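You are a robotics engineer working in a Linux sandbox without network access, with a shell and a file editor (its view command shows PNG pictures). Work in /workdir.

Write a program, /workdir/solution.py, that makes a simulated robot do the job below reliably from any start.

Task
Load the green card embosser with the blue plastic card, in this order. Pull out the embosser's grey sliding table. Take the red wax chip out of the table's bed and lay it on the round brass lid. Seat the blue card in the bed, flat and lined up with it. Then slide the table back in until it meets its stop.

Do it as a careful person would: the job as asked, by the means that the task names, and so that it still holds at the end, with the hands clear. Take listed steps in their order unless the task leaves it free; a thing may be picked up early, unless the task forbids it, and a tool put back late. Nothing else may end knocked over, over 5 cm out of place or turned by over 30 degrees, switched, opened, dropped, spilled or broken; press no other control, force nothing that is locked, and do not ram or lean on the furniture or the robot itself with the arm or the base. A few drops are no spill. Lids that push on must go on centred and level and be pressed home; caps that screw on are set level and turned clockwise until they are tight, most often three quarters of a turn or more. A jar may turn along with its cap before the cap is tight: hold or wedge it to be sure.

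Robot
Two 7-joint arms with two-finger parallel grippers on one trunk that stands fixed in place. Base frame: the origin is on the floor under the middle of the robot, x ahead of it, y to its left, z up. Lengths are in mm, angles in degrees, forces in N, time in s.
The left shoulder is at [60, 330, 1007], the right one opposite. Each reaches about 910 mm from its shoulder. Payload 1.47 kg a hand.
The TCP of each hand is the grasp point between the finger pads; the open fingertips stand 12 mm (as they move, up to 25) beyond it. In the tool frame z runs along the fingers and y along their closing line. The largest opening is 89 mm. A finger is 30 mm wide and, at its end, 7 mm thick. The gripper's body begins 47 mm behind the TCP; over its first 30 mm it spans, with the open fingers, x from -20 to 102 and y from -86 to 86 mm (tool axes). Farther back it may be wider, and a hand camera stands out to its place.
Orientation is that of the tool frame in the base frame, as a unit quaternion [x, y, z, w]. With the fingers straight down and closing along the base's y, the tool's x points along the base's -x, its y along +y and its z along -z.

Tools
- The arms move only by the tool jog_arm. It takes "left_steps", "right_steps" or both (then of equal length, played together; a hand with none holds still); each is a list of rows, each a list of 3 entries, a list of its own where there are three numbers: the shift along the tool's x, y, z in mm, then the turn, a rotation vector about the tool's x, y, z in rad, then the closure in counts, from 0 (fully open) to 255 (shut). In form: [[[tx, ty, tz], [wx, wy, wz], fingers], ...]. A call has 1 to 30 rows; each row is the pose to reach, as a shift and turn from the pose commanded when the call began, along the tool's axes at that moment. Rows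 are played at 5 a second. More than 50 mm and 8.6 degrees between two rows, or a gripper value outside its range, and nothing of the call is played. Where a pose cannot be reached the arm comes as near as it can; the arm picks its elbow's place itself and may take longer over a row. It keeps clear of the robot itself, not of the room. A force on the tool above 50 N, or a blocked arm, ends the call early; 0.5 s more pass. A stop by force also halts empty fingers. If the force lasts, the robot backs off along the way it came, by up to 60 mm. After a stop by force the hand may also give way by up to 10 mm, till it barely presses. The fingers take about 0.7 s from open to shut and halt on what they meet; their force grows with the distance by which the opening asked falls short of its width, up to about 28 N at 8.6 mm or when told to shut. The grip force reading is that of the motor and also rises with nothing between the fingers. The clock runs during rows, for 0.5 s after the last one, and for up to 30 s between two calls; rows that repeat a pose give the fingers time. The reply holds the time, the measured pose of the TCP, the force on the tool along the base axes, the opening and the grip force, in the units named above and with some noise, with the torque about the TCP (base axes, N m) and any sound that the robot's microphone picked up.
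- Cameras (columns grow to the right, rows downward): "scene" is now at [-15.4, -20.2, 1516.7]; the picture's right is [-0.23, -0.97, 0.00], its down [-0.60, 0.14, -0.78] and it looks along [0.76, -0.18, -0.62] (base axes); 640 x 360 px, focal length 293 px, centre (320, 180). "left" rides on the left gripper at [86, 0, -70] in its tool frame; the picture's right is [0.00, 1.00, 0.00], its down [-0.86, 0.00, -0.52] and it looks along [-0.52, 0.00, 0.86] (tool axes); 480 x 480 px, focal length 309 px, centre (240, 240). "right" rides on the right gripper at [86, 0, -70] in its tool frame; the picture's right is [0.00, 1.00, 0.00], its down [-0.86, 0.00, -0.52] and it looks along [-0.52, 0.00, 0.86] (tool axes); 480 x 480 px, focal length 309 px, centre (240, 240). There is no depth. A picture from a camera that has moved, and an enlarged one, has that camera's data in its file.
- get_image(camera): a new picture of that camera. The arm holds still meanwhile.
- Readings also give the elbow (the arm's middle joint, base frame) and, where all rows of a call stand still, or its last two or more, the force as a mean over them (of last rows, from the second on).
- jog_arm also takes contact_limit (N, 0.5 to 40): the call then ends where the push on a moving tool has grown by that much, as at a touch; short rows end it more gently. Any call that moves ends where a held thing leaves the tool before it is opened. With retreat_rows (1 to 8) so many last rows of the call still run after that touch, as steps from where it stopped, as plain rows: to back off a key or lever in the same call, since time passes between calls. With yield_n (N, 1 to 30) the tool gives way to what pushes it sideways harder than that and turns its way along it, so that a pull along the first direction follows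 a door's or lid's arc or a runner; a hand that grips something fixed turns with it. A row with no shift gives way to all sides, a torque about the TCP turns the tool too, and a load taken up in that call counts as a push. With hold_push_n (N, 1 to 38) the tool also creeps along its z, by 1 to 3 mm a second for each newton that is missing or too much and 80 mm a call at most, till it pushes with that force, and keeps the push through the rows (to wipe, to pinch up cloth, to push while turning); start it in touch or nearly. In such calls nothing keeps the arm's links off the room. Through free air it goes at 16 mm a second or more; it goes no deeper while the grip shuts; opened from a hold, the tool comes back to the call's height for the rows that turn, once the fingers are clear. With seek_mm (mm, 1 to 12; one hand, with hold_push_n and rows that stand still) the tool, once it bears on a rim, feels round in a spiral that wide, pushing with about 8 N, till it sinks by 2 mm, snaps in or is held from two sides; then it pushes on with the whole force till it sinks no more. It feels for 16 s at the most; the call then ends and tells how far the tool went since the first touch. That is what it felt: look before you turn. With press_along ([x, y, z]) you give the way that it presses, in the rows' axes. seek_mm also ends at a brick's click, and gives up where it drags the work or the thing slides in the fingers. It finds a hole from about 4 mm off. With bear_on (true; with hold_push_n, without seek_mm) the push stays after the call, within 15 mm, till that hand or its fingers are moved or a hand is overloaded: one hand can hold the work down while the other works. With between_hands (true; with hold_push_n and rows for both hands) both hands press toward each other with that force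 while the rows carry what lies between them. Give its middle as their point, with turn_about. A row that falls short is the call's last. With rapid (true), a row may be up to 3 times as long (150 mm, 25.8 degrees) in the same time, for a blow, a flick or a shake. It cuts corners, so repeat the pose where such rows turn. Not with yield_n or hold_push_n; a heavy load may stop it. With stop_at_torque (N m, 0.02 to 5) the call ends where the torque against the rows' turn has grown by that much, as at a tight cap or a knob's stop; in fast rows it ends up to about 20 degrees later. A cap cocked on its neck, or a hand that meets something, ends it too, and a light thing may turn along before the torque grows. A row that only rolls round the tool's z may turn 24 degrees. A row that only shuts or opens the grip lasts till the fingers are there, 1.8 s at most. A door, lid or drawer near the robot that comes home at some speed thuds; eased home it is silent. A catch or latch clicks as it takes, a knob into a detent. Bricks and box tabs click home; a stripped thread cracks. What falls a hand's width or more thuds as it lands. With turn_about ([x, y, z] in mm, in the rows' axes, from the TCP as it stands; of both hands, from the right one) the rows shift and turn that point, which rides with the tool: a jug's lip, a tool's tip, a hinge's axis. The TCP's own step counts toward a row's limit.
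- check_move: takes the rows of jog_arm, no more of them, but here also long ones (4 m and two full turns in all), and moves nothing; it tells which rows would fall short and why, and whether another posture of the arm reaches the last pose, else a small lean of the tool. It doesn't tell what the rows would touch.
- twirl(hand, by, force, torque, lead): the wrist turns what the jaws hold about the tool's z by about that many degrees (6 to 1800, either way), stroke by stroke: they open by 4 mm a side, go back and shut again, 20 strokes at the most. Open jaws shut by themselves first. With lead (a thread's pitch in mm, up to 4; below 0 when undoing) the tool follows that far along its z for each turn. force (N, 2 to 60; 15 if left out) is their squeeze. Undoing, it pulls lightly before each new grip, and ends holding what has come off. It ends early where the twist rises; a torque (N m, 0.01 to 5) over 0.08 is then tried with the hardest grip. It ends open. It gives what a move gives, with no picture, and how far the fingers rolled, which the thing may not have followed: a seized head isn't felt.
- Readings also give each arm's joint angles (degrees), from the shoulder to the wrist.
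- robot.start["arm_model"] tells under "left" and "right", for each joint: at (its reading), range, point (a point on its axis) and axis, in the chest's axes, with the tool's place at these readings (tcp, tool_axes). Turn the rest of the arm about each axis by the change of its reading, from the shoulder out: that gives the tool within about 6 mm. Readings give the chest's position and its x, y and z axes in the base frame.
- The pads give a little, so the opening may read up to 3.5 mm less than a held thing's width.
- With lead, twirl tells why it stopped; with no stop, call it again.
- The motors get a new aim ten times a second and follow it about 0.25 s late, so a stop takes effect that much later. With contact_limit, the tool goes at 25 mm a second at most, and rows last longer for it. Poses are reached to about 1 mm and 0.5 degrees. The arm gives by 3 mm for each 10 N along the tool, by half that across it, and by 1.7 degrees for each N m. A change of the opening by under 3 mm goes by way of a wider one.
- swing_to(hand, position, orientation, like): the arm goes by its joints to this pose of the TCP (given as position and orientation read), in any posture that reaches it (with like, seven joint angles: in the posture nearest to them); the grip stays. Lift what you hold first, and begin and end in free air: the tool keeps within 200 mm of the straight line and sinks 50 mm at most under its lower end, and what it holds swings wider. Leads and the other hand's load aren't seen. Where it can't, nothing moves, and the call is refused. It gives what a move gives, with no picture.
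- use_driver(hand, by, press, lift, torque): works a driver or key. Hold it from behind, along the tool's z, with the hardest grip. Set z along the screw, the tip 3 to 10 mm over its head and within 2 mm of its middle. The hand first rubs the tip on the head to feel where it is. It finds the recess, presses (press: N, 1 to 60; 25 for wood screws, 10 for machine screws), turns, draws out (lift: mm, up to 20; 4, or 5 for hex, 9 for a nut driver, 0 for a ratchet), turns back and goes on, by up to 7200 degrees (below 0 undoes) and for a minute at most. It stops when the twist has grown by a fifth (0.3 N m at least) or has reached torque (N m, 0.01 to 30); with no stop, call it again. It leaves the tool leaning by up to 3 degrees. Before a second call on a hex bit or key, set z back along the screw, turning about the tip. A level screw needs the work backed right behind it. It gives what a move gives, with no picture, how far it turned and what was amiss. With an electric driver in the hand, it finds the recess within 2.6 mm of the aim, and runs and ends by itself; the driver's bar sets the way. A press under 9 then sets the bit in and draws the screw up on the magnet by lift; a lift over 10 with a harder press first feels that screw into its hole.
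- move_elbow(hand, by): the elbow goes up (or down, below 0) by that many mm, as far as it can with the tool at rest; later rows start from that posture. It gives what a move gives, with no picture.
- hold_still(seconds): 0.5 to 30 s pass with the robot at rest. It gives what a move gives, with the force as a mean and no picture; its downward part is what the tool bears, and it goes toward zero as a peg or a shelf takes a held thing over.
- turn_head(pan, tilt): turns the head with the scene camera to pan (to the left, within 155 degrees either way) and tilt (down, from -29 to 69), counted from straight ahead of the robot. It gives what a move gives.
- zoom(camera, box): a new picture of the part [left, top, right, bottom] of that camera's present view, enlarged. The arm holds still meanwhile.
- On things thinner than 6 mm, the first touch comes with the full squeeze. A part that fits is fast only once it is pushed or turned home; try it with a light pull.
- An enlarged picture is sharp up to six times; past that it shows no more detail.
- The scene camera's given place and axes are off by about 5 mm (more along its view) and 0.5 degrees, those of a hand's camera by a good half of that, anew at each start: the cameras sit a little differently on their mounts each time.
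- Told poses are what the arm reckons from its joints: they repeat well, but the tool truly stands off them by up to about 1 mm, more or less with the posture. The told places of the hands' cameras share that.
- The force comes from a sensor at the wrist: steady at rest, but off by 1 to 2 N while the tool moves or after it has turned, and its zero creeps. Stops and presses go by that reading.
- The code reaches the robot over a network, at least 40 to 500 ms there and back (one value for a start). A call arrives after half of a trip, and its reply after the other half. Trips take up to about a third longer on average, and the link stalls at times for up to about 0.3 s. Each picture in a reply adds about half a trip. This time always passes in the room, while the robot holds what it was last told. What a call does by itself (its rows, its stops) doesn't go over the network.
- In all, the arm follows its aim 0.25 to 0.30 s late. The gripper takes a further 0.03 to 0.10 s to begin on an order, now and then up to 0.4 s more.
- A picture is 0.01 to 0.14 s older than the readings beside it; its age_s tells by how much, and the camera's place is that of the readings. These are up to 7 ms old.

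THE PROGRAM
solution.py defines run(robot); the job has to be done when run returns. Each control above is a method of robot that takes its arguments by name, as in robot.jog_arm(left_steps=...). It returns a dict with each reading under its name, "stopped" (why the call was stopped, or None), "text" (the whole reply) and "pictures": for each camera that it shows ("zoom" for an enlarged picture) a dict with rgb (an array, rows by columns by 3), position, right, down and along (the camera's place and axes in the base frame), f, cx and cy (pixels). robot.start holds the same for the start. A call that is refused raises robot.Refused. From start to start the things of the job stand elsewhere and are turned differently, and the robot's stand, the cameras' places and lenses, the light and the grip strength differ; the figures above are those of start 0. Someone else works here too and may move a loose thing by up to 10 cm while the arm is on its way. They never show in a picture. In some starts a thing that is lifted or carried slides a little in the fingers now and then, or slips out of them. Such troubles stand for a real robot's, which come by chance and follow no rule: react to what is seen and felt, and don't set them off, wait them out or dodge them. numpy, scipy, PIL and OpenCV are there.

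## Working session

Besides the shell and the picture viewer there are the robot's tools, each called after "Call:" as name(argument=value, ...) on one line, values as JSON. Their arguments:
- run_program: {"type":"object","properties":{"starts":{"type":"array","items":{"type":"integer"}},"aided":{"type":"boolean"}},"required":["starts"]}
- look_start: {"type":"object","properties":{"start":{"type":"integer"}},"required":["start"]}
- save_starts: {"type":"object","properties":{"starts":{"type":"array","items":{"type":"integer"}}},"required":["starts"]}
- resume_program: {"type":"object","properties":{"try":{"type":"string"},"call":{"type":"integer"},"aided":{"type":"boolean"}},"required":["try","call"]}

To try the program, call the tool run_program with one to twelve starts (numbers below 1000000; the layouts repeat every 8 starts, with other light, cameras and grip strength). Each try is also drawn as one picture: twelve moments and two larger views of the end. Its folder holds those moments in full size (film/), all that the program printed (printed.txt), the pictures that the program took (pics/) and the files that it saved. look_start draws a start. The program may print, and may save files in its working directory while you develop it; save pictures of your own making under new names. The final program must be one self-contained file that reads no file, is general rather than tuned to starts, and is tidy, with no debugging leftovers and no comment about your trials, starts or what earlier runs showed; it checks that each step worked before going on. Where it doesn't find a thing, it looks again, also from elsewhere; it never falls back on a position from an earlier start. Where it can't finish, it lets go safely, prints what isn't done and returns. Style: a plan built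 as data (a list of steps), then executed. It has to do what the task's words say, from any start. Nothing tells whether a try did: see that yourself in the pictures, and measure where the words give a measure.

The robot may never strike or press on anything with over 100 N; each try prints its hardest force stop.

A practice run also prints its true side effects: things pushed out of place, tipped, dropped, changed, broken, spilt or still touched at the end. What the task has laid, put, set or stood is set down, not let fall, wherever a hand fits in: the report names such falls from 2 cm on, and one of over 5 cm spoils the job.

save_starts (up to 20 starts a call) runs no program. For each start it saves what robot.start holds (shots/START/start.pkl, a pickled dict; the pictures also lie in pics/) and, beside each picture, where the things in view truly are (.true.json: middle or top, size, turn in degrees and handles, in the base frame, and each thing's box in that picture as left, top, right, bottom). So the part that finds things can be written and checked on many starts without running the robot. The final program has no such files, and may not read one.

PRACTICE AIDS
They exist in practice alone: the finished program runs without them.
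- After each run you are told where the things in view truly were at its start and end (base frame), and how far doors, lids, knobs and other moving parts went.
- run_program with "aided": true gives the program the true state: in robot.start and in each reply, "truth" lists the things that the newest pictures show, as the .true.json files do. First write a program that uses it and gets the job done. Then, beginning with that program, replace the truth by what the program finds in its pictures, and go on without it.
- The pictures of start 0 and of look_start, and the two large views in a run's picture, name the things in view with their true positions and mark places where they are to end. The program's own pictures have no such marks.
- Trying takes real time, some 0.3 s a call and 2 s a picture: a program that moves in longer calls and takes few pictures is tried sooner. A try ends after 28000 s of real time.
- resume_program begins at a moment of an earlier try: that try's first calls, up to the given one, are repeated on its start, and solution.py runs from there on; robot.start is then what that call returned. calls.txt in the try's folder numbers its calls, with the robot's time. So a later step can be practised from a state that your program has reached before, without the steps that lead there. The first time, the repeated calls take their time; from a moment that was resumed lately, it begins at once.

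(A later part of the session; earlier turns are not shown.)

```bash
cd /workdir && ls && wc -l src/* && cat src/a_model.py
```

```text
__pycache__
build.sh
cal.py
cams.pkl
ex1.py
ex2.py
lg.sh
lib.py
mktest.py
mont.py
pics
rp.py
runs
shots
sl.sh
solution.py
src
start0
stats.py
summ.py
t1.py
t10.py
t2.py
t3.py
t4.py
t5.py
t6.py
t7.py
t8.py
t9.py
vis.py
  251 src/a_model.py
  343 src/b_vision.py
   98 src/c_arm.py
  727 src/d_job.py
   54 src/z_dev.py
   25 src/z_test.py
 1498 total
"""Load the card embosser: table out, wax chip onto the lid, card into the bed, table in.

Lengths are in mm, angles in degrees and forces in N. A hand's pose is the array
[x, y, z, heading, lean, tilt]: the place of its TCP, the bearing of its camera's side, how far
the fingers lean toward that bearing, and how far their closing line is tilted out of the level.
The "toe" is the point between the lower corners of the fingertips of a leaning hand.
"""
from collections import Counter, namedtuple
from functools import lru_cache
from itertools import groupby, product

import cv2
import numpy as np
from scipy.ndimage import gaussian_filter1d, map_coordinates
from scipy.optimize import least_squares
from scipy.spatial.transform import Rotation

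UP = np.array([0.0, 0.0, 1.0])


class Setback(Exception):
    """An attempt at a step went wrong; the step may be tried again."""


class NoRoom(Setback):
    """No pose or path of the hand is clear and within reach."""


class ShortReach(Setback):
    """The arm's posture keeps it from a pose."""


class Unseen(Setback):
    """The embosser does not show where it was taken to be."""


# ---------------------------------------------------------------- geometry

def unit(v):
    return v / np.linalg.norm(v, axis=-1, keepdims=True)


def wrap(angle, period=360.0):
    return (angle + period / 2) % period - period / 2


def bearing(v):
    return np.degrees(np.arctan2(v[1], v[0]))


def turn(axes, angles):
    return Rotation.from_euler(axes, angles, degrees=True).as_matrix()


class Frame:
    """A place and an orientation in the base frame."""

    def __init__(self, origin, axes=None):
        self.origin = np.array(origin, float)
        self.axes = np.eye(3) if axes is None else axes

    def to_base(self, points):
        return np.asarray(points, float) @ self.axes.T + self.origin

    def to_local(self, points):
        return (np.asarray(points, float) - self.origin) @ self.axes

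    def seen_from(self, other):
        return Frame(other.to_local(self.origin), other.axes.T @ self.axes)

    def moved(self, change):
        """This frame, shifted along and turned about its own axes."""
        spin = Rotation.from_rotvec(change[3:], degrees=True).as_matrix()
        return Frame(self.to_base(change[:3]), self.axes @ spin)

    @property
    def yaw(self):
        return bearing(self.axes[:, 0])

    @property
    def slope(self):
        return np.degrees(np.arccos(min(1.0, abs(self.axes[2, 2]))))


def box(x, y, z, rounding=0.0):
    """An upright block from its ranges: middle, half size, radius of its upright edges, yaw."""
    spans = np.array([x, y, z], float)
    return np.r_[spans.mean(1), np.ptp(spans, axis=1) / 2, rounding, 0.0]


def disc(x, y, radius, z):
    return box((x - radius, x + radius), (y - radius, y + radius), z, radius)


def mirrored(*blocks):
    return [block * [1, side, 1, 1, 1, 1, 1, 1] for block in blocks for side in (1, -1)]


def corners(block):
    return block[:3] + block[3:6] * np.array(list(product((-1, 1), repeat=3)))


def placed(blocks, frame):
    blocks = np.array(blocks)
    blocks[:, :3] = frame.to_base(blocks[:, :3])
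    blocks[:, 7] = frame.yaw
    return blocks


def side_gaps(points, blocks):
    """Level distance of each point from each block's footprint, below zero inside it."""
    dx, dy = (points[:, None, k] - blocks[:, k] for k in (0, 1))
    cos, sin = np.cos(np.radians(blocks[:, 7])), np.sin(np.radians(blocks[:, 7]))
    a = np.abs(dx * cos + dy * sin) - blocks[:, 3] + blocks[:, 6]
    b = np.abs(dy * cos - dx * sin) - blocks[:, 4] + blocks[:, 6]
    return corner_gap(a, b) - blocks[:, 6]


def corner_gap(a, b):
    return np.hypot(np.maximum(a, 0), np.maximum(b, 0)) + np.minimum(np.maximum(a, b), 0)


def gaps(points, blocks):
    """Distance of each point from the nearest block."""
    above = np.abs(points[:, None, 2] - blocks[:, 2]) - blocks[:, 5]
    return corner_gap(side_gaps(points, blocks), above).min(1)


def tops(blocks):
    return blocks[:, 2] + blocks[:, 5]


def floor_under(point, blocks):
    """The height of the highest block whose footprint holds the point."""
    return tops(blocks)[side_gaps(point[None], blocks)[0] < 0].max(initial=tops(blocks).min())


def loop(points):
    """The edges of a closed outline."""
    return np.stack([points, np.roll(points, -1, 0)], 1)


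# ---------------------------------------------------------------- the things

# The embosser's frame lies on the middle of the bed with the table shut; x points into it.
TRAVEL = 95.0
COUNTER_Z, PLATE_Z, RIM_Z = -24.0, -18.0, 3.0
PLATE_FRONT, PLATE_BACK, PLATE_SIDE = -70.0, 126.0, 94.0
BED_HALF, RIM_HALF = np.array([42.0, 54.0]), np.array([48.5, 60.5])
BAR, BAR_RADIUS, BAR_HALF = np.array([-77.0, 0.0, 2.0]), 6.0, 45.0
BASE_BLOCKS = [box((-400, 400), (-900, 900), (COUNTER_Z - 100, COUNTER_Z)),
               box((PLATE_FRONT, PLATE_BACK), (-PLATE_SIDE, PLATE_SIDE), (COUNTER_Z, PLATE_Z)),
               *mirrored(box((-64, 57), (63, 71), (PLATE_Z, -7)), disc(-58, 82, 8, (PLATE_Z, -11)))]
PRESS_BLOCKS = [box((55, 125), (-28, 28), (PLATE_Z, 175)), box((-31, 60), (-30, 30), (98, 170)),
                disc(0, 0, 12, (54, 100)), disc(0, 0, 21, (35, 54)),
                box((-8, 32), (-55, -30), (138, 230)), box((-37, 8), (-60, -26), (230, 326))]
TABLE_BLOCKS = [box((-49, 49), (-61, 61), (-17, 0)), box((-49, -42), (-61, 61), (0, RIM_Z)),
                box((42, 49), (-61, 61), (0, RIM_Z)), box((-82, -72), (-45, 45), (-3, 7)),
                *mirrored(box((-49, 49), (54, 61), (0, RIM_Z)), box((-72, -49), (17.5, 27), (-10, 4)))]

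CARD_LENGTH, CARD_WIDTH, CARD_THICK = 85.6, 54.0, 0.8
CARD_CORNERS = np.array([[1, 1, 0], [-1, 1, 0], [-1, -1, 0], [1, -1, 0]]) * [CARD_LENGTH / 2, CARD_WIDTH / 2, 0]
CHIP_HEIGHT, CHIP_WIDTH, CHIP_FACE = 13.0, 18.1, 34.5
CHIP_CORNERS = np.array([[x, y, z] for x, y in ((15.3, 0), (0, 10.8), (-15.3, 0), (0, -10.8))
                         for z in (-6.3, 6.3)])
LID_RADIUS, LID_HEIGHT = 39.0, 11.0
CORK_RADIUS, CORK_HEIGHT = 16.0, 24.0
SHAPES = {"chip": CHIP_CORNERS, "card": CARD_CORNERS}
ROUND_THINGS = {"lid": (LID_RADIUS, LID_HEIGHT), "cork": (CORK_RADIUS, CORK_HEIGHT)}


# ---------------------------------------------------------------- the hand

FULL_OPEN = 89.0
FINGERS_DOWN = np.diag([1.0, -1.0, -1.0])
CAMERA_PLACE, CAMERA_AXIS = np.array([86.0, 0.0, -70.0]), np.array([-0.52, 0.0, 0.86])


def tip_length(width):
    """How far the fingertips stand beyond the TCP; their links swing them out as they close."""
    return np.sqrt(55.0 ** 2 - (width / 2 - 9.0) ** 2) - 30.0


def tool_axes(angles):
    heading, lean, tilt = angles
    return turn("ZXY", [heading, tilt, -lean]) @ FINGERS_DOWN


def tool_angles(axes):
    heading, tilt, back = Rotation.from_matrix(axes @ FINGERS_DOWN).as_euler("ZXY", degrees=True)
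    return np.array([heading, -back, tilt])


def tool_frame(pose):
    return Frame(pose[:3], tool_axes(pose[3:]))


def toe(width):
    return np.array([-15.0, 0.0, tip_length(width)])


def pose_for(tool_point, point, angles):
    """The pose that brings a point of the tool's frame to a point of the base frame."""
    return np.r_[point - tool_axes(angles) @ tool_point, angles]


def shifted(pose, shift):
    return np.r_[pose[:3] + shift, pose[3:]]


def waypoints(start, goal, pace):
    """Evenly spaced poses after `start`, at most `pace` and 7.5 degrees apart."""
    change = goal - start
    count = int(max(np.linalg.norm(change[:3]) / pace, np.abs(change[3:]).sum() / 7.5)) + 1
    return np.linspace(start, goal, count + 1)[1:]


def finger_blocks(width):
    """Fingertips, fingers, links and knuckles in the tool's frame."""
    y, z = width / 2, tip_length(width)
    knuckle_y, knuckle_z = (np.interp(width, (0, 54, 89), at) for at in ((53, 76, 86), (-40, -53, -70)))
    return mirrored(box((-15, 15), (y, y + 7), (z - 10, z)),
                    box((-15, 15), (y, y + 13), (z - 38, z - 10)),
                    box((-15, 15), (y, y + 24), (z - 65, z - 38)),
                    box((-7, 7), (y + 10, knuckle_y), (knuckle_z - 14, knuckle_z + 18)))


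WRIST_BLOCKS = [box((-27, 27), (-52, 52), (-85, -50)), box((-37, 37), (-52, 52), (-145, -85)),
                box((-58, -34), (-16, 16), (-120, -82)), box((74, 108), (-13, 13), (-95, -62)),
                box((35, 75), (-7, 7), (-135, -90)), box((-42, 42), (-42, 42), (-290, -145))]


@lru_cache(maxsize=None)
def hand_skin(width):
    """Points on the hand's surface, and the room that each is to keep."""
    points, room = [], []
    for k, block in enumerate(finger_blocks(width) + WRIST_BLOCKS):
        pitch, margin = (5.0, 0.8) if k < 2 else (10.0, 1.0) if k < 4 else (17.0, 5.0)
        grid = np.array(list(product(*(np.linspace(-1, 1, int(2 * half / pitch) + 2) for half in block[3:6]))))
        skin = block[:3] + block[3:6] * grid[np.abs(grid).max(1) == 1]
        points.append(skin)
        room.append(np.full(len(skin), margin))
    return np.vstack(points), np.concatenate(room)


def clearance(pose, skin, blocks):
    """How much more than its room the hand keeps from the blocks."""
    points, room = skin
    return (gaps(tool_frame(pose).to_base(points), blocks) - room).min()
```

```bash
cd /workdir && cat src/b_vision.py
```

```text
# ---------------------------------------------------------------- seeing

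class View:
    """A picture with its camera. `free` marks the pixels that nothing known stands in front of."""

    def __init__(self, picture, mount=(0.0,) * 6):
        axes = np.array([picture["right"], picture["down"], picture["along"]], float).T
        self.camera = Frame(picture["position"], axes).moved(np.array(mount))
        self.focal = picture["f"]
        self.centre = np.array([picture["cx"], picture["cy"]]) - 0.5
        self.rgb = cv2.GaussianBlur(np.asarray(picture["rgb"], np.float32), (0, 0), 0.7)
        self.free = np.zeros(self.rgb.shape[:2], np.uint8)
        self.free[3:-3, 3:-3] = 1

    def project(self, points, camera=None):
        seen = (camera or self.camera).to_local(points)
        return seen[..., :2] / np.maximum(seen[..., 2:], 1.0) * self.focal + self.centre

    def at_height(self, pixels, z):
        """Where the rays through these pixels meet the level z."""
        flat = (np.asarray(pixels, float) - self.centre) / self.focal
        rays = flat @ self.camera.axes[:, :2].T + self.camera.axes[:, 2]
        return self.camera.origin + rays * (z - self.camera.origin[2]) / np.minimum(rays[..., 2:], -1e-3)

    def scale(self, point):
        """Pixels to the millimetre at this point."""
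        return self.focal / max(self.camera.to_local(point)[2], 1.0)

    def hide(self, blocks, frame):
        for block in blocks:
            points = frame.to_base(corners(block))
            if self.camera.to_local(points)[:, 2].min() > 5:
                hull = cv2.convexHull(np.round(self.project(points)).astype(np.int32))
                cv2.fillConvexPoly(self.free, hull, 0)

    def shows(self, points):
        return sample(self.free, self.project(points), order=0) > 0

    def darkness(self):
        return -np.sqrt(self.rgb.mean(2))

    def colour(self, weights):
        """A mix of red, green and blue, as a share of the brightness."""
        return self.rgb @ np.array(weights, np.float32) / (self.rgb.sum(2) + 30)


def sample(image, pixels, order=1):
    return map_coordinates(image, [pixels[..., 1], pixels[..., 0]], order=order, mode="nearest")


def along(edges, count=8):
    share = (np.arange(count)[:, None] + 0.5) / count
    return (edges[:, :1] * (1 - share) + edges[:, 1:] * share).reshape(-1, edges.shape[-1])


def edge_samples(lines, count=8):
    """Points on lines in a picture, and the normals that point to the lines' right."""
    way = unit(lines[:, 1] - lines[:, 0] + 1e-9)
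    return along(lines, count), np.repeat(way[:, ::-1] * [-1, 1], count, 0)


def contrast(view, image, lines, reach):
    """How much higher the image is to the left of the lines than to their right."""
    points, normals = edge_samples(lines)
    step = sample(image, points - reach * normals) - sample(image, points + reach * normals)
    return np.mean(np.clip(step, -2, 2) * sample(view.free, points, order=0))


def fit_edges(view, image, draw, slack, scale, spans, least_step):
    """Fit a model to the edges at which `image` falls from left to right.

    draw(change) gives the model's lines in the picture, slack the expected size of each change
    and spans the distances to search over, one for each round. Returns the change, the share of
    the visible outline that lies on an edge, and the share of the outline that is visible.
    """
    change = np.zeros(len(slack))
    for span in spans:
        points, normals = edge_samples(draw(change))
        offsets = np.arange(-span * scale - 2, span * scale + 2.01, 0.25)
        probes = points[:, None] + offsets[:, None] * normals[:, None]
        fall = -12 * gaussian_filter1d(sample(image, probes), 3, order=1, mode="nearest")
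        fall *= sample(view.free, probes, order=0)
        best = (fall * (1 - 0.4 * (offsets / offsets[-1]) ** 2)).argmax(1)
        rows = np.arange(len(best))
        visible = sample(view.free, points, order=0) > 0
        found = visible & (fall[rows, best] > least_step)

        def misses(trial):
            return ((along(draw(trial)) - probes[rows, best]) * normals).sum(1) * found / scale

        change = least_squares(lambda trial: np.r_[misses(trial), 0.3 * trial / slack], change,
                               loss="cauchy", f_scale=span / 4, max_nfev=15).x
    close = found & (np.abs(misses(change)) < 0.6 + 0.6 / scale)
    return change, close.sum() / max(visible.sum(), 1), visible.mean()


def blobs(mask, least):
    """The convex outlines of a mask's patches, the largest first."""
    mask = cv2.morphologyEx(mask.astype(np.uint8), cv2.MORPH_OPEN, np.ones((3, 3), np.uint8))
    found = cv2.findContours(mask, cv2.RETR_EXTERNAL, cv2.CHAIN_APPROX_NONE)[0]
    found = sorted((c for c in found if cv2.contourArea(c) > least), key=cv2.contourArea, reverse=True)
    return [cv2.convexHull(c)[:, 0].astype(np.float32) for c in found[:12]]


def fit_outline(view, hull, shape, guess, slack):
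    """Fit a convex shape to a patch's outline. Returns its frame and the mean miss in mm."""
    angles = np.linspace(0, 2 * np.pi, 32, endpoint=False)
    ways = np.c_[np.cos(angles), np.sin(angles)]
    extent = hull @ ways.T
    cut = sample(cv2.erode(view.free, np.ones((7, 7), np.uint8)), hull[extent.argmax(0)], order=0) == 0
    scale = view.scale(guess.origin)

    def pose(change):
        spin = Rotation.from_rotvec(change[3:] * slack[3:], degrees=True).as_matrix()
        return Frame(guess.origin + change[:3] * slack[:3], spin @ guess.axes)

    def misses(change):
        over = ((view.project(pose(change).to_base(shape)) @ ways.T).max(0) - extent.max(0) - 0.5) / scale
        return np.where(cut & (over > 0), 0.02 * over, over)

    change = least_squares(lambda trial: np.r_[np.arcsinh(misses(trial)), trial], np.zeros(6), max_nfev=25).x
    return pose(change), np.abs(misses(change)).mean()


def finger_edges(width):
    """The fingertips' outline as the hand's camera sees it, with the finger to the left."""
    y, z = width / 2, tip_length(width)
    edges = np.array([[(-15, y, z - 28), (-15, y, z - 5)],
                      [(-10, y, z - 1), (10, y, z - 1)],
                      [(14.5, y + 3, z - 1), (14.5, y + 6, z - 1)],
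                      [(15, y + 7.1, z - 4), (15, y + 7.1, z - 15)]])
    return np.vstack([edges * [1, -1, 1], edges[:, ::-1]])


def find_mount(view, tool, width):
    """How the hand's camera sits off its told place, from where it sees the fingertips."""
    edges, dark = tool.to_base(finger_edges(width)), view.darkness()

    def draw(change):
        return view.project(edges, view.camera.moved(change))

    steps = np.arange(-10.0, 10.1, 2)
    trials = [np.r_[x, y, 1.5 * z, 0, 0, 0] for x, y, z in product(steps, repeat=3)]
    start = max(trials, key=lambda trial: contrast(view, dark, draw(trial), 5))
    change, match, _ = fit_edges(view, dark, lambda trial: draw(start + trial), np.array([9, 9, 9, 0.05, 0.05, 0.5]),
                                 view.scale(tool.origin), (3, 1.5, 0.8), 0.7)
    return start + change if match > 0.8 else None


def embosser_guesses(view):
    """Rough frames of things that are green where the embosser is, the likeliest first."""
    green = np.clip(np.minimum(view.colour((-1, 1, 0)), view.colour((0, 1, -1))) / 0.02, -0.5, 1)
    green[view.rgb.max(2) > 1.1 * np.median(view.rgb.max(2))] = -0.5
    inside = [(x, y, PLATE_Z) for x in range(-35, 101, 15) for y in (-82, 82)]
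    inside += [(x, y, PLATE_Z) for x in (85, 110) for y in (-62, -45, 45, 62)]
    inside += [(x, y, 170) for x in range(-15, 106, 30) for y in (-15, 15)]
    outside = [(x, y, 0) for x in (-30, 0, 30) for y in (-45, -30, 30, 45)]
    outside += [(x, y, COUNTER_Z) for x in range(-60, 121, 30) for y in (-108, 108)]
    outside += [(-92, y, COUNTER_Z) for y in range(-90, 91, 30)]
    outside += [(x, y, 150) for x in (-15, 30, 75) for y in (-55, 55)]
    marks = np.array(inside + outside, float)
    weights = np.r_[np.full(len(inside), 1 / len(inside)), np.full(len(outside), -1 / len(outside))]

    def score(trials):
        points = marks @ turn("z", trials[:, 3:]).transpose(0, 2, 1) + trials[:, None, :3]
        return sample(green, view.project(points)) @ weights

    rng = np.random.default_rng(0)
    pixels = np.argwhere(green > 0.6)[:, ::-1]
    if not len(pixels):
        return []
    count = 30000
    spots = view.at_height(rng.choice(pixels, count), rng.uniform(650, 1150, (count, 1)))
    yaws = rng.uniform(-50, 50, (count, 1))
    trials = np.c_[spots - np.einsum("nij,nj->ni", turn("z", yaws), rng.choice(marks[:20], count)), yaws]
    trials = trials[np.abs(np.hypot(trials[:, 0], trials[:, 1]) - 750) < 400]
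    trials = trials[np.argsort(-score(trials))] if len(trials) else trials
    guesses = []
    while len(trials) >= 2 and len(guesses) < 4:
        apart = np.linalg.norm(view.project(trials[:, :3]) - view.project(trials[0, :3]), axis=1)
        near = apart < 120 * view.scale(trials[0, :3])
        best, trials = trials[near][:30], trials[~near]
        for jitter in 10 * 0.8 ** np.arange(12):
            a, b, c = (rng.choice(best, 400) for _ in range(3))
            pool = np.vstack([best, a + 0.7 * (b - c) + rng.normal(0, jitter, a.shape) * [1, 1, 1, 0.5]])
            best = pool[np.argsort(-score(pool))[:30]]
        guesses.append((score(best[:1])[0], Frame(best[0, :3], turn("z", best[0, 3]))))
    return [frame for merit, frame in sorted(guesses, key=lambda guess: -guess[0]) if merit > 0.5]


def plate_edges(eye):
    """The base plate's outline seen from `eye`, in the embosser's frame, the plate to the left."""
    front = COUNTER_Z if eye[0] < PLATE_FRONT else PLATE_Z
    edges = []
    for side in (1, -1):
        y, z = side * PLATE_SIDE, COUNTER_Z if side * eye[1] > PLATE_SIDE else PLATE_Z
        half = [[(PLATE_BACK, side * 45, PLATE_Z), (PLATE_BACK, side * 72, PLATE_Z)],
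                [(120, y, z), (60, y, z)], [(60, y, z), (0, y, z)], [(0, y, z), (-64, y, z)],
                [(PLATE_FRONT, side * 90, front), (PLATE_FRONT, side * 70, front)]]
        edges += [edge[::side] for edge in half]
    return np.array(edges, float)


def table_edges(eye, slide):
    """Edges of the table's handle and rim in the embosser's frame, the darker side to the left."""
    bar, across = BAR - [slide, 0, 0], np.array([0.0, 1.0, 0.0])
    far = unit(np.cross(across, eye - bar)) * BAR_RADIUS
    back = np.array([RIM_HALF[0] - slide, 0, RIM_Z])
    runs = [(bar - far, 43, 0), (bar - far, 0, -43), (bar + far, -43, -29), (bar + far, 29, 43),
            (back, 55, 28), (back, -28, -55)]
    return np.array([(point + a * across, point + b * across) for point, a, b in runs])


def fit_embosser(view, guess, likely_slide=0.0):
    """The embosser's frame, how far its table is out, and the share of its edges that agree."""
    dark, scale = view.darkness(), view.scale(guess.origin)
    eye = guess.to_local(view.camera.origin)
    plate = plate_edges(eye)

    def frame_at(change):
        return guess.moved(np.r_[change[:3], 0, 0, change[3]])

    def draw(change, edges):
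        return view.project(frame_at(change).to_base(edges))

    def fit_plate(start, spans):
        change, match, _ = fit_edges(view, dark, lambda trial: draw(start + trial, plate),
                                     np.array([40, 40, 40, 15]), scale, spans, 0.7)
        return start + change, match

    def stands_out(change):
        lines = draw(change, plate)
        return contrast(view, dark, lines, 4 * scale) + contrast(view, dark, lines, 13 * scale)

    coarse = max((np.r_[shift, 0] for shift in product(np.arange(-30.0, 31, 6), repeat=3)), key=stands_out)
    fits = [fit_plate(start, spans) for start in (np.zeros(4), coarse) for spans in ((6, 3, 2), (20, 12, 6, 3, 2))]
    rough = max(fits, key=lambda fit: fit[1] + stands_out(fit[0]))[0]
    slide = max(np.arange(-1.0, TRAVEL + 2), key=lambda out: 0.3 * (abs(out - likely_slide) < 3)
                + contrast(view, dark, draw(rough, table_edges(eye, out)), 1 + scale))
    change, match, seen = fit_edges(
        view, dark, lambda trial: draw(rough + trial[:4], np.vstack([plate, table_edges(eye, slide + trial[4])])),
        np.full(5, 10.0), scale, (2, 1.5), 0.5)
    return frame_at(rough + change[:4]), slide + change[4], match * (seen > 0.5)


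def refine_card(view, guess, slack=(10.0,) * 6):
    """The frame of the card's upper face from its edges, and the share of them that was found."""
    blue = view.rgb[..., 2] - view.rgb[..., 0]
    outline = loop(np.stack([CARD_CORNERS, loop(CARD_CORNERS).mean(1)], 1).reshape(-1, 3))
    change, match, seen = fit_edges(view, blue, lambda trial: view.project(guess.moved(trial).to_base(outline)),
                                    np.array(slack), view.scale(guess.origin), (4, 2, 1), 6.0)
    return guess.moved(change), match * seen


def find_card(view, counter):
    """The card's frame, lying flat or leaning on something over this counter, or None."""
    blue = view.colour((-1, 0, 1)) * (view.colour((-0.45, 1, -0.55)) > 0) * view.free
    best, best_match = None, 0.55
    for level in (0.08, 0.05, 0.11):
        for hull in blobs(blue > level, 150):
            flat = view.at_height(hull, counter + 15)[:, :2].astype(np.float32)
            middle, size, yaw = cv2.minAreaRect(flat)
            if not (45 < max(size) < 150 and 20 < min(size) < 90):
                continue
            axes = turn("z", yaw if size[0] > size[1] else yaw + 90)
            fits = [fit_outline(view, hull, CARD_CORNERS, Frame([*middle, counter + 15], axes @ turn("xy", tip)),
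                                np.array([100, 100, 20, 40, 40, 100]))
                    for tip in ((0, 0), (30, 0), (-30, 0), (0, 25), (0, -25))]
            for rough, miss in sorted(fits, key=lambda fit: fit[1])[:3]:
                card, match = refine_card(view, rough)
                heights = card.to_base(CARD_CORNERS)[:, 2] - counter
                leeway = 0.04 * np.linalg.norm(card.origin - view.camera.origin)
                match -= 0.001 * card.slope + 0.02 * miss
                if match > best_match and -leeway < heights.min() < 35 + leeway:
                    best, best_match = card, match
        if best_match > 0.85:
            break
    return best


def find_chip(view, floors):
    """The chip's frame, lying flat or on its side on one of these blocks, or None."""
    red = view.colour((1, -2, 1)) * (view.colour((1, 0, -1)) > 0.12) * view.free
    best, best_miss = None, 1.3
    for hull in blobs(red > 0.3, 40) + blobs(red > 0.2, 40):
        middle = (hull.min(0) + hull.max(0)) / 2
        floor = max(top for top in tops(floors)
                    if floor_under(view.at_height(middle, top + CHIP_HEIGHT / 2), floors) >= top)
        if not 120 < cv2.contourArea(hull) / view.scale(view.at_height(middle, floor)) ** 2 < 1100:
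            continue
        rests = [(CHIP_HEIGHT, turn("z", yaw)) for yaw in range(0, 180, 45)]
        rests += [(CHIP_WIDTH, turn("ZXZ", [yaw, 90, CHIP_FACE])) for yaw in range(0, 360, 60)]
        for height, axes in rests:
            guess = Frame(view.at_height(middle, floor + height / 2), axes)
            chip, miss = fit_outline(view, hull, CHIP_CORNERS, guess, np.array([50, 50, 1, 1, 1, 200]))
            miss += 0.15 * (height == CHIP_WIDTH)
            if miss < best_miss:
                best, best_miss = chip, miss
    return best


def refine_lid(view, guess):
    """The middle of the lid's top, from the edge at which its brass gives way to paler wood."""
    outward = turn("z", np.arange(0, 360, 15)[:, None])[:, :, 0]
    rim = guess + LID_RADIUS * outward
    rim[((view.camera.origin - rim) * outward).sum(1) > 0] -= LID_HEIGHT * UP
    change, match, _ = fit_edges(view, view.colour((0.5, 0.5, -1)), lambda trial: view.project(loop(rim) + [*trial, 0]),
                                 np.full(2, 8.0), view.scale(guess), (9, 4, 2), 0.008)
    return guess + [*change, 0], match


def find_lid(view, counter):
    """The middle of the lid's top, or None: a brass-coloured circle of the lid's size."""
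    top, pitch = counter + LID_HEIGHT, 1.5
    rows, columns = view.free.shape
    middle = view.at_height((columns / 2, rows / 2), top)
    steps = np.arange(-400, 400, pitch)
    grid = middle + np.stack(np.meshgrid(steps, steps, [0.0]), -1)[:, :, 0]
    pixels = view.project(grid).astype(np.float32)
    plan = cv2.GaussianBlur(np.log(cv2.remap(view.rgb, pixels, None, cv2.INTER_LINEAR) + 10), (0, 0), 0.8)
    free = cv2.erode(cv2.remap(view.free, pixels, None, cv2.INTER_NEAREST), np.ones((5, 5), np.uint8))
    slope = (cv2.Sobel(plan, -1, 1, 0) + 1j * cv2.Sobel(plan, -1, 0, 1)) / 8
    grain = (slope ** 2).sum(2) / ((np.abs(slope) ** 2).sum(2) + 0.03 ** 2) * free

    near = np.arange(-30, 31) * pitch
    offsets = near + 1j * near[:, None]
    ring = np.exp(-((np.abs(offsets) - LID_RADIUS) / 1.5) ** 2)
    face = np.abs(offsets) < LID_RADIUS - 4

    def mean(image, weights, total):
        return cv2.filter2D(image.astype(np.float32), -1, (weights / total.sum()).astype(np.float32))

    radial = ring * np.exp(2j * np.angle(offsets))
    seen = mean(free, ring, ring)
    roundness = (mean(grain.real, radial.real, ring) + mean(grain.imag, radial.imag, ring)) / np.maximum(seen, 0.55)
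    red, green, blue = plan.transpose(2, 0, 1)
    brass = (green - blue > 0.2) & (red > green - 0.03) & (red - green < 0.6) & (free > 0)
    roundness[(seen < 0.45) | (mean(brass, face, face) < 0.55 * mean(free, face, face))] = 0
    best = np.unravel_index(roundness.argmax(), roundness.shape)
    lid, match = refine_lid(view, grid[best])
    return Frame(lid) if roundness[best] + match > 1.15 else None
```

```bash
cd /workdir && cat src/c_arm.py && sed -n 1,330p src/d_job.py
```

```text
# ---------------------------------------------------------------- the arms

SHOULDER, REST_OFFSET = np.array([60.0, 330.0, 1007.0]), np.array([350.0, 40.0, 160.0])
REST_JOINTS = [0, -45, 0, 130, 0, 65, 0]
WRIST_LENGTH, WRIST_OFFSET, REACH = 247.0, 76.0, 638.0
BRISK, GUARD = 35.0, 12.0


class Arm:
    """One arm with its gripper. `opening` is what the fingers were told, `width` what they read."""

    def __init__(self, robot, hand):
        self.robot, self.hand = robot, hand
        self.side = 1 if hand == "left" else -1
        self.shoulder = SHOULDER * [1, self.side, 1]
        self.rest = np.r_[self.shoulder + REST_OFFSET * [1, self.side, 1], 0, 25, 0]
        self.opening = FULL_OPEN
        self.mount = None
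        self.note(robot.start)

    def note(self, reply):
        """Take over a reply's readings. The heading is counted the way that the wrist is wound."""
        heading, lean, tilt = tool_angles(Rotation.from_quat(reply[f"{self.hand}_orientation"]).as_matrix())
        wound = self.side * reply[f"{self.hand}_joint angles"][-1]
        self.pose = np.r_[reply[f"{self.hand}_position"], wound / 2 + wrap(heading - wound / 2), lean, tilt]
        self.width = reply[f"{self.hand}_gripper_width"]
        return reply

    @property
    def tool(self):
        return tool_frame(self.pose)

    def stretch(self, pose):
        """The least distance from the shoulder to the wrist's joint that this pose takes."""
        fingers = tool_axes(pose[3:])[:, 2]
        span = self.shoulder - pose[:3] + WRIST_LENGTH * fingers
        return np.hypot(span @ fingers, np.linalg.norm(np.cross(span, fingers)) - WRIST_OFFSET)

    def strain(self, pose):
        """What a pose costs: nothing well within reach, infinitely much beyond it."""
        stretch, twist = self.stretch(pose), abs(pose[3] + 20 * self.side)
        if stretch > REACH or twist > 130 or not -5 < pose[4] < 60:
            return np.inf
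        return max(0.0, stretch - 610) / 10 + max(0.0, twist - 80) / 10

    def is_at(self, pose, within):
        return np.abs(self.pose - pose).max() < within

    def play(self, poses, **options):
        """Play these poses as the rows of one call; returns why it stopped early, or None."""
        tool, closure = self.tool, round(255 * (1 - self.opening / FULL_OPEN))
        rows = [[tool.to_local(pose[:3]).tolist(),
                 Rotation.from_matrix(tool.axes.T @ tool_axes(pose[3:])).as_rotvec().tolist(),
                 closure] for pose in poses]
        return self.note(self.robot.jog_arm(**{f"{self.hand}_steps": rows}, **options))["stopped"]

    def glide(self, goal, pace=BRISK, **options):
        """Go straight to a pose at `pace` a row; returns why the hand stopped early, or None."""
        for _ in range(5):
            poses = waypoints(self.pose, goal, pace)
            stopped = self.play(poses[:30], **options)
            if stopped or len(poses) <= 30:
                return stopped
        return "the arm does not get there"

    def feel(self, way, near, far, pace, limit):
        """Creep along `way`, by `far` at most, and return how far it was to the touch, or None.

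        A stop before `near` counts as a touch only if it comes again at the same place.
        """
        start, gone = self.pose, -np.inf
        for _ in range(6):
            if not self.glide(shifted(start, far * way), pace, contact_limit=limit):
                return None
            before, gone = gone, (self.pose - start)[:3] @ way
            if gone > near or gone - before < 0.7:
                break
        return gone

    def press(self, force, shift=None):
        """Bear down with this force, standing still or while moving by `shift`."""
        poses = [self.pose] * 8 if shift is None else waypoints(self.pose, shifted(self.pose, shift), 5)
        return self.play(poses[:30], hold_push_n=force, press_along=(-self.tool.axes[2]).tolist())

    def set_fingers(self, opening):
        self.opening = opening
        self.play([self.pose] * 3)

    def picture(self):
        return self.robot.get_image(camera=self.hand)["pictures"][self.hand]

    def unwind(self):
        """Go to the rest pose by the joints, into a plain posture."""
        self.note(self.robot.swing_to(
            hand=self.hand, position=self.rest[:3].tolist(), like=REST_JOINTS,
            orientation=Rotation.from_matrix(tool_axes(self.rest[3:])).as_quat().tolist()))


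# ---------------------------------------------------------------- what is known of the counter

class Scene:
    """Where the things were last seen or felt. `doubted` names those that have to be found again."""

    def __init__(self):
        self.embosser, self.slide, self.at_stop = None, 0.0, False
        self.things, self.doubted, self.held = {}, {"lid", "chip", "card"}, None

    @property
    def bed(self):
        return Frame(self.embosser.to_base((-self.slide, 0, 0)), self.embosser.axes)

    @property
    def counter(self):
        return self.embosser.origin[2] + COUNTER_Z

    def loose_blocks(self, names):
        for name in sorted(self.things.keys() & set(names) - {self.held}):
            thing = self.things[name]
            if name in ROUND_THINGS:
                radius, height = ROUND_THINGS[name]
                yield placed([disc(0, 0, radius, (-height, 0))], thing)
            else:
                level = Frame(thing.origin, turn("z", thing.yaw))
                points = level.to_local(thing.to_base(SHAPES[name]))
                yield placed([box(*zip(points.min(0), points.max(0)))], level)

    def obstacles(self, *without):
        fixed = {"base": placed(BASE_BLOCKS, self.embosser), "press": placed(PRESS_BLOCKS, self.embosser),
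                 "table": placed(TABLE_BLOCKS, self.bed)}
        return np.vstack([*(blocks for name, blocks in fixed.items() if name not in without),
                          *self.loose_blocks(self.things.keys() - set(without))])

    def floors(self):
        """The blocks that a small thing may lie on."""
        return np.vstack([placed(BASE_BLOCKS[:2], self.embosser), placed(TABLE_BLOCKS[:1], self.bed),
                          *self.loose_blocks(("lid", "cork"))])

    def sight(self, name, view):
        """Look for a loose thing in a view and note where it is; False if it doesn't show."""
        if name == "lid":
            thing = find_lid(view, self.counter)
        elif name == "chip":
            thing = find_chip(view, self.floors())
        else:
            thing = find_card(view, self.counter)
        if thing is not None:
            self.things[name] = self.settled(thing) if name == "card" else thing
        return thing is not None

    def drift(self, name, view):
        """How far the chip or card lies from where it was seen, or None if it isn't about there."""
        thing = self.things[name]
        if name == "card":
            seen, match = refine_card(view, thing, (10, 10, 0.01, 0.01, 0.01, 10))
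            seen = seen if match > 0.45 else None
        else:
            seen = find_chip(view, self.floors())
        if seen is None or np.linalg.norm(seen.origin - thing.origin) > 4 or abs(wrap(seen.yaw - thing.yaw, 180)) > 15:
            return None
        return (seen.origin - thing.origin) * [1, 1, 0]

    def settled(self, card):
        """The card's frame, brought to rest on the floor that it nearly touches."""
        floors = self.floors()
        points = card.to_base(np.vstack([CARD_CORNERS, [0, 0, 0]]))
        gap = min(point[2] - floor_under(point, floors) for point in points) - CARD_THICK
        return Frame(card.origin - gap * UP, card.axes) if abs(gap) < 4 else card

    def note_cork(self):
        """A card that is found level and high above the counter lies on a cork."""
        card = self.things["card"]
        if card.slope < 5 and card.origin[2] - floor_under(card.origin, self.floors()) > CORK_HEIGHT - 6:
            self.things.setdefault("cork", Frame([*card.origin[:2], self.counter + CORK_HEIGHT]))

    def note_slide(self, slide):
        """The table has moved, and with it what lies on it."""
        bed, self.slide = self.bed, slide
        for name in self.things.keys() & {"chip", "card"}:
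            place = bed.to_local(self.things[name].origin)
            if np.all(np.abs(place[:2]) < RIM_HALF):
                self.things[name] = Frame(self.bed.to_base(place), self.things[name].axes)

    def lies_known(self, name):
        return name in self.things and name not in self.doubted and name != self.held

    def table_is_out(self):
        return self.slide > TRAVEL - 4

    def table_is_in(self):
        return self.at_stop and self.slide < 3

    def chip_is_laid(self):
        if not (self.lies_known("chip") and self.lies_known("lid")):
            return False
        return np.linalg.norm((self.things["chip"].origin - self.things["lid"].origin)[:2]) < 18

    def card_is_on_table(self):
        card = self.things["card"].seen_from(self.bed)
        return card.to_base(CARD_CORNERS)[:, 2].min() > -5 and np.all(np.abs(card.origin[:2]) < RIM_HALF + 25)

    def card_is_seated(self):
        if not self.lies_known("card"):
            return False
        card = self.things["card"].seen_from(self.bed)
        return np.all(np.abs(card.origin) < 6) and card.slope < 4 and abs(wrap(card.yaw - 90, 180)) < 4


# ---------------------------------------------------------------- ways to do a thing

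# One way to use the hand: what it costs, the poses it passes through, the fingers' opening, the
# width of what they are to grip, and whether they bear down while they work.
Way = namedtuple("Way", "cost poses opening span pressed", defaults=(0.0, False))

BAR_OPEN, CHIP_OPEN, CHIP_NARROW = 26, 40, 28
HOVER = 10.0


def ways_to_look(scene, point, distance):
    for heading, lean in product((0, -30, 30, -60, 60), (36, 46, 56)):
        pose = pose_for(CAMERA_PLACE + distance * CAMERA_AXIS, point, [scene.embosser.yaw + heading, lean, 0])
        yield Way(abs(heading) / 10 + (lean - 36) / 5, [pose], FULL_OPEN)


def ways_to_slide(scene, goal):
    """Grips on the table's handle, with the hand tilted away from the press."""
    for side, tilt in product((1, -1), (32, 38, 26)):
        angles = [scene.embosser.yaw - 90 * side, 0, tilt * side]
        yield Way(abs(tilt - 32) / 2,
                  [pose_for([0, 0, tip_length(2 * BAR_RADIUS) - 6], scene.embosser.to_base(BAR - [out, 0, 0]), angles)
                   for out in (scene.slide, goal)], BAR_OPEN)


def ways_to_grip_chip(scene):
    """Grips on two opposite faces of the chip, with the toe just above what it lies on."""
    chip = scene.things["chip"]
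    if chip.slope < 45:
        height, span, headings = CHIP_HEIGHT, CHIP_WIDTH, [chip.yaw - CHIP_FACE, chip.yaw + CHIP_FACE]
    else:
        height, span, headings = CHIP_WIDTH, CHIP_HEIGHT, [bearing(chip.axes[:, 2]) + 90]
    for heading, flip, lean, above, opening in product(headings, (0, 180), (32, 42, 22), (2, 6),
                                                       (CHIP_OPEN, CHIP_NARROW)):
        angles = [wrap(heading + flip), lean, 0]
        point = chip.origin + turn("z", angles[0]) @ [(lean - 45) / 5, 0, above - height / 2]
        poses = [pose_for(toe(CHIP_WIDTH), at, angles) for at in (point, scene.things["lid"].origin + 25 * UP)]
        yield Way(abs(angles[0]) / 30 + abs(lean - 32) / 5 + above - opening / 5, poses, opening, span)


def ways_to_lay_chip(scene, in_hand, angles):
    """Poses that hold the chip a little above the lid."""
    lid = scene.things["lid"].origin
    for spin, spot in product(range(-90, 91, 15), ((0, 0), (10, 0), (-10, 0), (0, 10), (0, -10))):
        turned = angles + [spin, 0, 0]
        below = (tool_axes(turned) @ (in_hand.origin - toe(CHIP_WIDTH)))[2]
        pose = pose_for(in_hand.origin, lid + [*spot, below + 2], turned)
        yield Way(abs(spin) / 15 + np.hypot(*spot), [pose], CHIP_NARROW)


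def ways_to_seat_card(scene, in_hand, span, pitches=(0, -6, 6, -12, 12)):
    """Poses that hold the card in line with the bed, HOVER above touching it; low and level is best."""
    feet = np.vstack([in_hand.to_base(CARD_CORNERS), *map(corners, finger_blocks(span)[:2])]) - in_hand.origin
    for yaw, roll, pitch in product((-90, 90), range(-15, 16, 3), pitches):
        axes = scene.bed.axes @ turn("ZXY", [yaw, roll, pitch]) @ in_hand.axes.T
        height = -(feet @ axes[2]).min()
        pose = pose_for(in_hand.origin, scene.bed.origin + (height + HOVER) * UP, tool_angles(axes))
        yield Way(height + (abs(roll) + abs(pitch)) / 2, [pose], min(round(span) + 6, FULL_OPEN))


def card_sides(card):
    """The card's frame in each quarter turn, with its size along that frame's x and y."""
    for quarter in range(4):
        yield card.moved([0, 0, 0, 0, 0, 90 * quarter]), *np.roll([CARD_LENGTH, CARD_WIDTH], quarter)


def ways_to_grip_card(scene):
    """Grips on two opposite edges of the card, each with a pose that seats it.

    Where the fingertips have room under the card they go that deep. Otherwise they stop just
    above what it lies on, to be pressed onto that before they shut.
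    """
    card, blocks = scene.things["card"], scene.obstacles("card")
    depths = ((7, 12, 0), (5, 10, 4), (5, 5, 8), (3, 5, 14), (-0.7, 5, 22))
    for (side, length, span), share, lean in product(card_sides(card), np.linspace(-0.39, 0.39, 7), (20, 30, 38, 45, 52)):
        heading, roll = wrap(bearing(side.axes[:, 1]) - 90), np.degrees(np.arcsin(side.axes[2, 1]))
        for depth, room, cost in depths:
            pressed, opening = depth < 0, min(span + room, FULL_OPEN)
            if abs(roll) > (4.5 if pressed else 35) or abs(heading) > 135:
                continue
            sunk = depth + pressed * abs(side.axes[2, 1]) * span / 2
            grip = pose_for(toe(span), side.to_base((share * length, 0, 0)) - sunk * UP,
                            [heading, lean, 0 if pressed else roll])
            in_hand = card.seen_from(tool_frame(grip))
            if 10 < in_hand.slope < 60 and all(clearance(grip, hand_skin(width), blocks) >= 0 for width in (opening, span)):
                cost += 20 * abs(share) + abs(lean - 38) / 4 + (span - CARD_WIDTH) / 2
                for seat in ways_to_seat_card(scene, in_hand, span, pitches=[0]):
                    yield Way(cost + seat.cost, [grip, *seat.poses], opening, span, pressed)
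                break


def card_shift_cost(scene):
    """A function that rates level shifts of the card by how well it can be gripped after them."""
    card, bed = scene.things["card"], scene.bed
    outline = card.to_base(np.vstack([CARD_CORNERS, along(loop(CARD_CORNERS))]))
    if scene.card_is_on_table():
        return lambda shift: 10 * np.linalg.norm(bed.to_local(card.origin + shift)[:2])
    blocks = scene.obstacles("card", "press")[1:]
    known_ground = cv2.convexHull(np.vstack([outline, *map(corners, blocks)])[:, :2].astype(np.float32))
    low = outline[outline[:, 2] < outline[:, 2].min() + 4]
    walls = blocks[tops(blocks) > low[:, 2].min()]
    fingers = card.to_base([(x, y, 0) for x in (-15, 15) for y in (-42, 42)])
    downhill = card.axes[:, 2] * [1, 1, 0]

    def overlap(points, others):
        return max(0.0, 2 - side_gaps(points, others).min())

    def cost(shift):
        jam = max(overlap(low + share * shift, walls) for share in np.linspace(0, 1, 10)) - overlap(low, walls)
        astray = max(0.0, -cv2.pointPolygonTest(known_ground, (card.origin + shift)[:2].tolist(), True))
        toward_edge = max(0.0, -shift @ bed.axes[:, 0])
        return (np.linalg.norm(shift) - 100 * unit(shift) @ downhill + 10 * overlap(outline + shift, blocks)
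                + 4 * overlap(fingers + shift, blocks) + 20 * jam + 10 * astray + 3 * toward_edge)

    return cost


def ways_to_shift_card(scene):
    """Moves of the shut fingers that push the card by a raised edge, or wipe it along if it is level."""
    card, cost = scene.things["card"], card_shift_cost(scene)
    for (side, length, span), distance in product(card_sides(card), (12, 24, 40)):
        inward = unit(side.axes[:, 1] * [1, 1, 0])
        outcome = cost(distance * inward)
        for share, depth, flip, lean in product(np.linspace(-0.4, 0.4, 5), (8, 3), (-90, 90), (35, 20, 48)):
            point = side.to_base((share * length, -span / 2, 0)) - depth * UP
            if point[2] > scene.counter + 1:
                poses = [pose_for(toe(0), point + (gone - 7) * inward, [wrap(bearing(inward) + flip), lean, 0])
                         for gone in (-5, distance / 2, distance)]
                yield Way(outcome + 100 * abs(share) - 2 * depth + abs(lean - 35) / 5, poses, 0)
    # A wipe on the table must not go inward, or it would take the table along.
    headings = range(90, 271, 10) if scene.card_is_on_table() else range(0, 360, 15)
    shift = min((scene.bed.axes @ turn("z", heading) @ [distance, 0, 0]
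                 for heading, distance in product(headings, range(3, 70, 3))), key=cost)
    for heading, lean in product(range(-90, 91, 15), (35, 20, 48)):
        poses = [pose_for(toe(0), card.origin + 3 * UP + gone, [heading, lean, 0]) for gone in (0, shift)]
        misfit = np.degrees(abs(tool_axes(poses[0][3:])[:, 1] @ card.axes[:, 2]))
        yield Way(cost(shift) + 25 * card.slope + 10 * misfit + abs(heading) / 30 + abs(lean - 35) / 5,
                  poses, 0, pressed=True)


# ---------------------------------------------------------------- the work

NEAR, FAR = 240.0, 370.0
PRESS_FORCE = 5
HEAD_POSES = ((0, 38), (-30, 38), (30, 38), (0, 52), (-60, 42), (60, 42), (0, 24))
EMBOSSER_LOOKS = ((5, 0, 0), (0, 0, 10), (0, 35, 20), (25, -35, 40), (15, 10, 0), (-10, -15, 25))
SEARCH_SPOTS = ((-150, -140), (-150, 140), (-130, -300), (-130, 300))


class Worker:
    """Looks, moves and handles things with one arm at a time, while the other one rests."""

    def __init__(self, robot):
        self.robot, self.scene = robot, Scene()
        self.arms = [Arm(robot, "left"), Arm(robot, "right")]
        self.arm, self.in_hand, self.shifts = None, None, 0
        self.embosser_candidates = self.scan_for_embosser()

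    # moving

    def best_way(self, ways, blocks, arms):
        """The cheapest arm and way whose poses are all within reach and clear of the blocks."""
        rated = [(way.cost + sum(map(arm.strain, way.poses)) + 6 * (arm is not self.arm), arm, way)
                 for way in ways for arm in arms]
        for cost, arm, way in sorted(rated, key=lambda entry: entry[0]):
            if cost < np.inf and all(clearance(pose, hand_skin(way.opening), blocks) >= 0 for pose in way.poses):
                return arm, way
        raise NoRoom("no pose of the hand is both clear and within reach")

    def choose(self, ways, *without):
        """The best of the ways that ways() gives; an empty hand makes way if the other one does better."""
        arm, way = self.best_way(ways(), self.scene.obstacles(*without), [self.arm] if self.scene.held else self.arms)
        if arm is self.arm:
            return way
        self.rest()
        self.arm = arm
        self.measure_embosser()
        return self.best_way(ways(), self.scene.obstacles(*without), [arm])[1]

    def route(self, goal, blocks):
        """The corners of a clear path to the goal: straight if it can be, else higher and farther back."""
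        arm = self.arm
        skins = [hand_skin(width) for width in {round(arm.width), round(arm.width if self.scene.held else arm.opening)}]
        if self.scene.held == "card":
            edge = self.in_hand.to_base(along(loop(CARD_CORNERS)))
            skins.append((edge, np.ones(len(edge))))
        skin = tuple(np.concatenate(part) for part in zip(*skins))
        least = min(4.0, clearance(arm.pose, skin, blocks), clearance(goal, skin, blocks)) - 0.5
        detours = [up * UP - back * self.scene.embosser.axes[:, 0]
                   for up, back in ((0, 0), (12, 0), (0, 30), (12, 40), (50, 0), (50, 50), (110, 120))]
        routes = [np.array([arm.pose, shifted(arm.pose, first), shifted(goal, last), goal])
                  for first, last in product(detours, repeat=2)]
        for route in sorted(routes, key=lambda legs: np.linalg.norm(np.diff(legs[:, :3], axis=0), axis=1).sum()):
            poses = np.vstack([waypoints(start, end, 10) for start, end in zip(route, route[1:])])
            if all(arm.stretch(pose) < REACH + 6 and clearance(pose, skin, blocks) > least for pose in poses):
                return route
        raise NoRoom("there is no clear path for the hand")

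    def travel(self, goal, *without):
        """Go to a pose: briskly high above the counter, and feeling for contact near it."""
        arm, route = self.arm, self.route(goal, self.scene.obstacles(*without))
        legs = [(start, end) for start, end in zip(route, route[1:]) if np.any(start != end)]
        for start, end in legs:
            poses = np.vstack([start, waypoints(start, end, 10)])
            low = poses[:, 2] < self.scene.counter + 125
            for guarded, steps in groupby(range(1, len(poses)), key=lambda k: low[k - 1] or low[k]):
                stopped = arm.glide(poses[max(steps)], **({"contact_limit": GUARD} if guarded else {}))
                self.check_hold()
                if stopped:
                    raise Setback(stopped)
        if not arm.is_at(goal, 1.0):
            arm.glide(goal, contact_limit=GUARD)
        if not arm.is_at(goal, 3.0):
            raise ShortReach("the arm falls short of its pose")

    def rise(self, height):
        self.arm.glide(shifted(self.arm.pose, height * UP), 4, contact_limit=GUARD)

    def rest(self):
        if self.arm is not None:
            self.travel(self.arm.rest)
```

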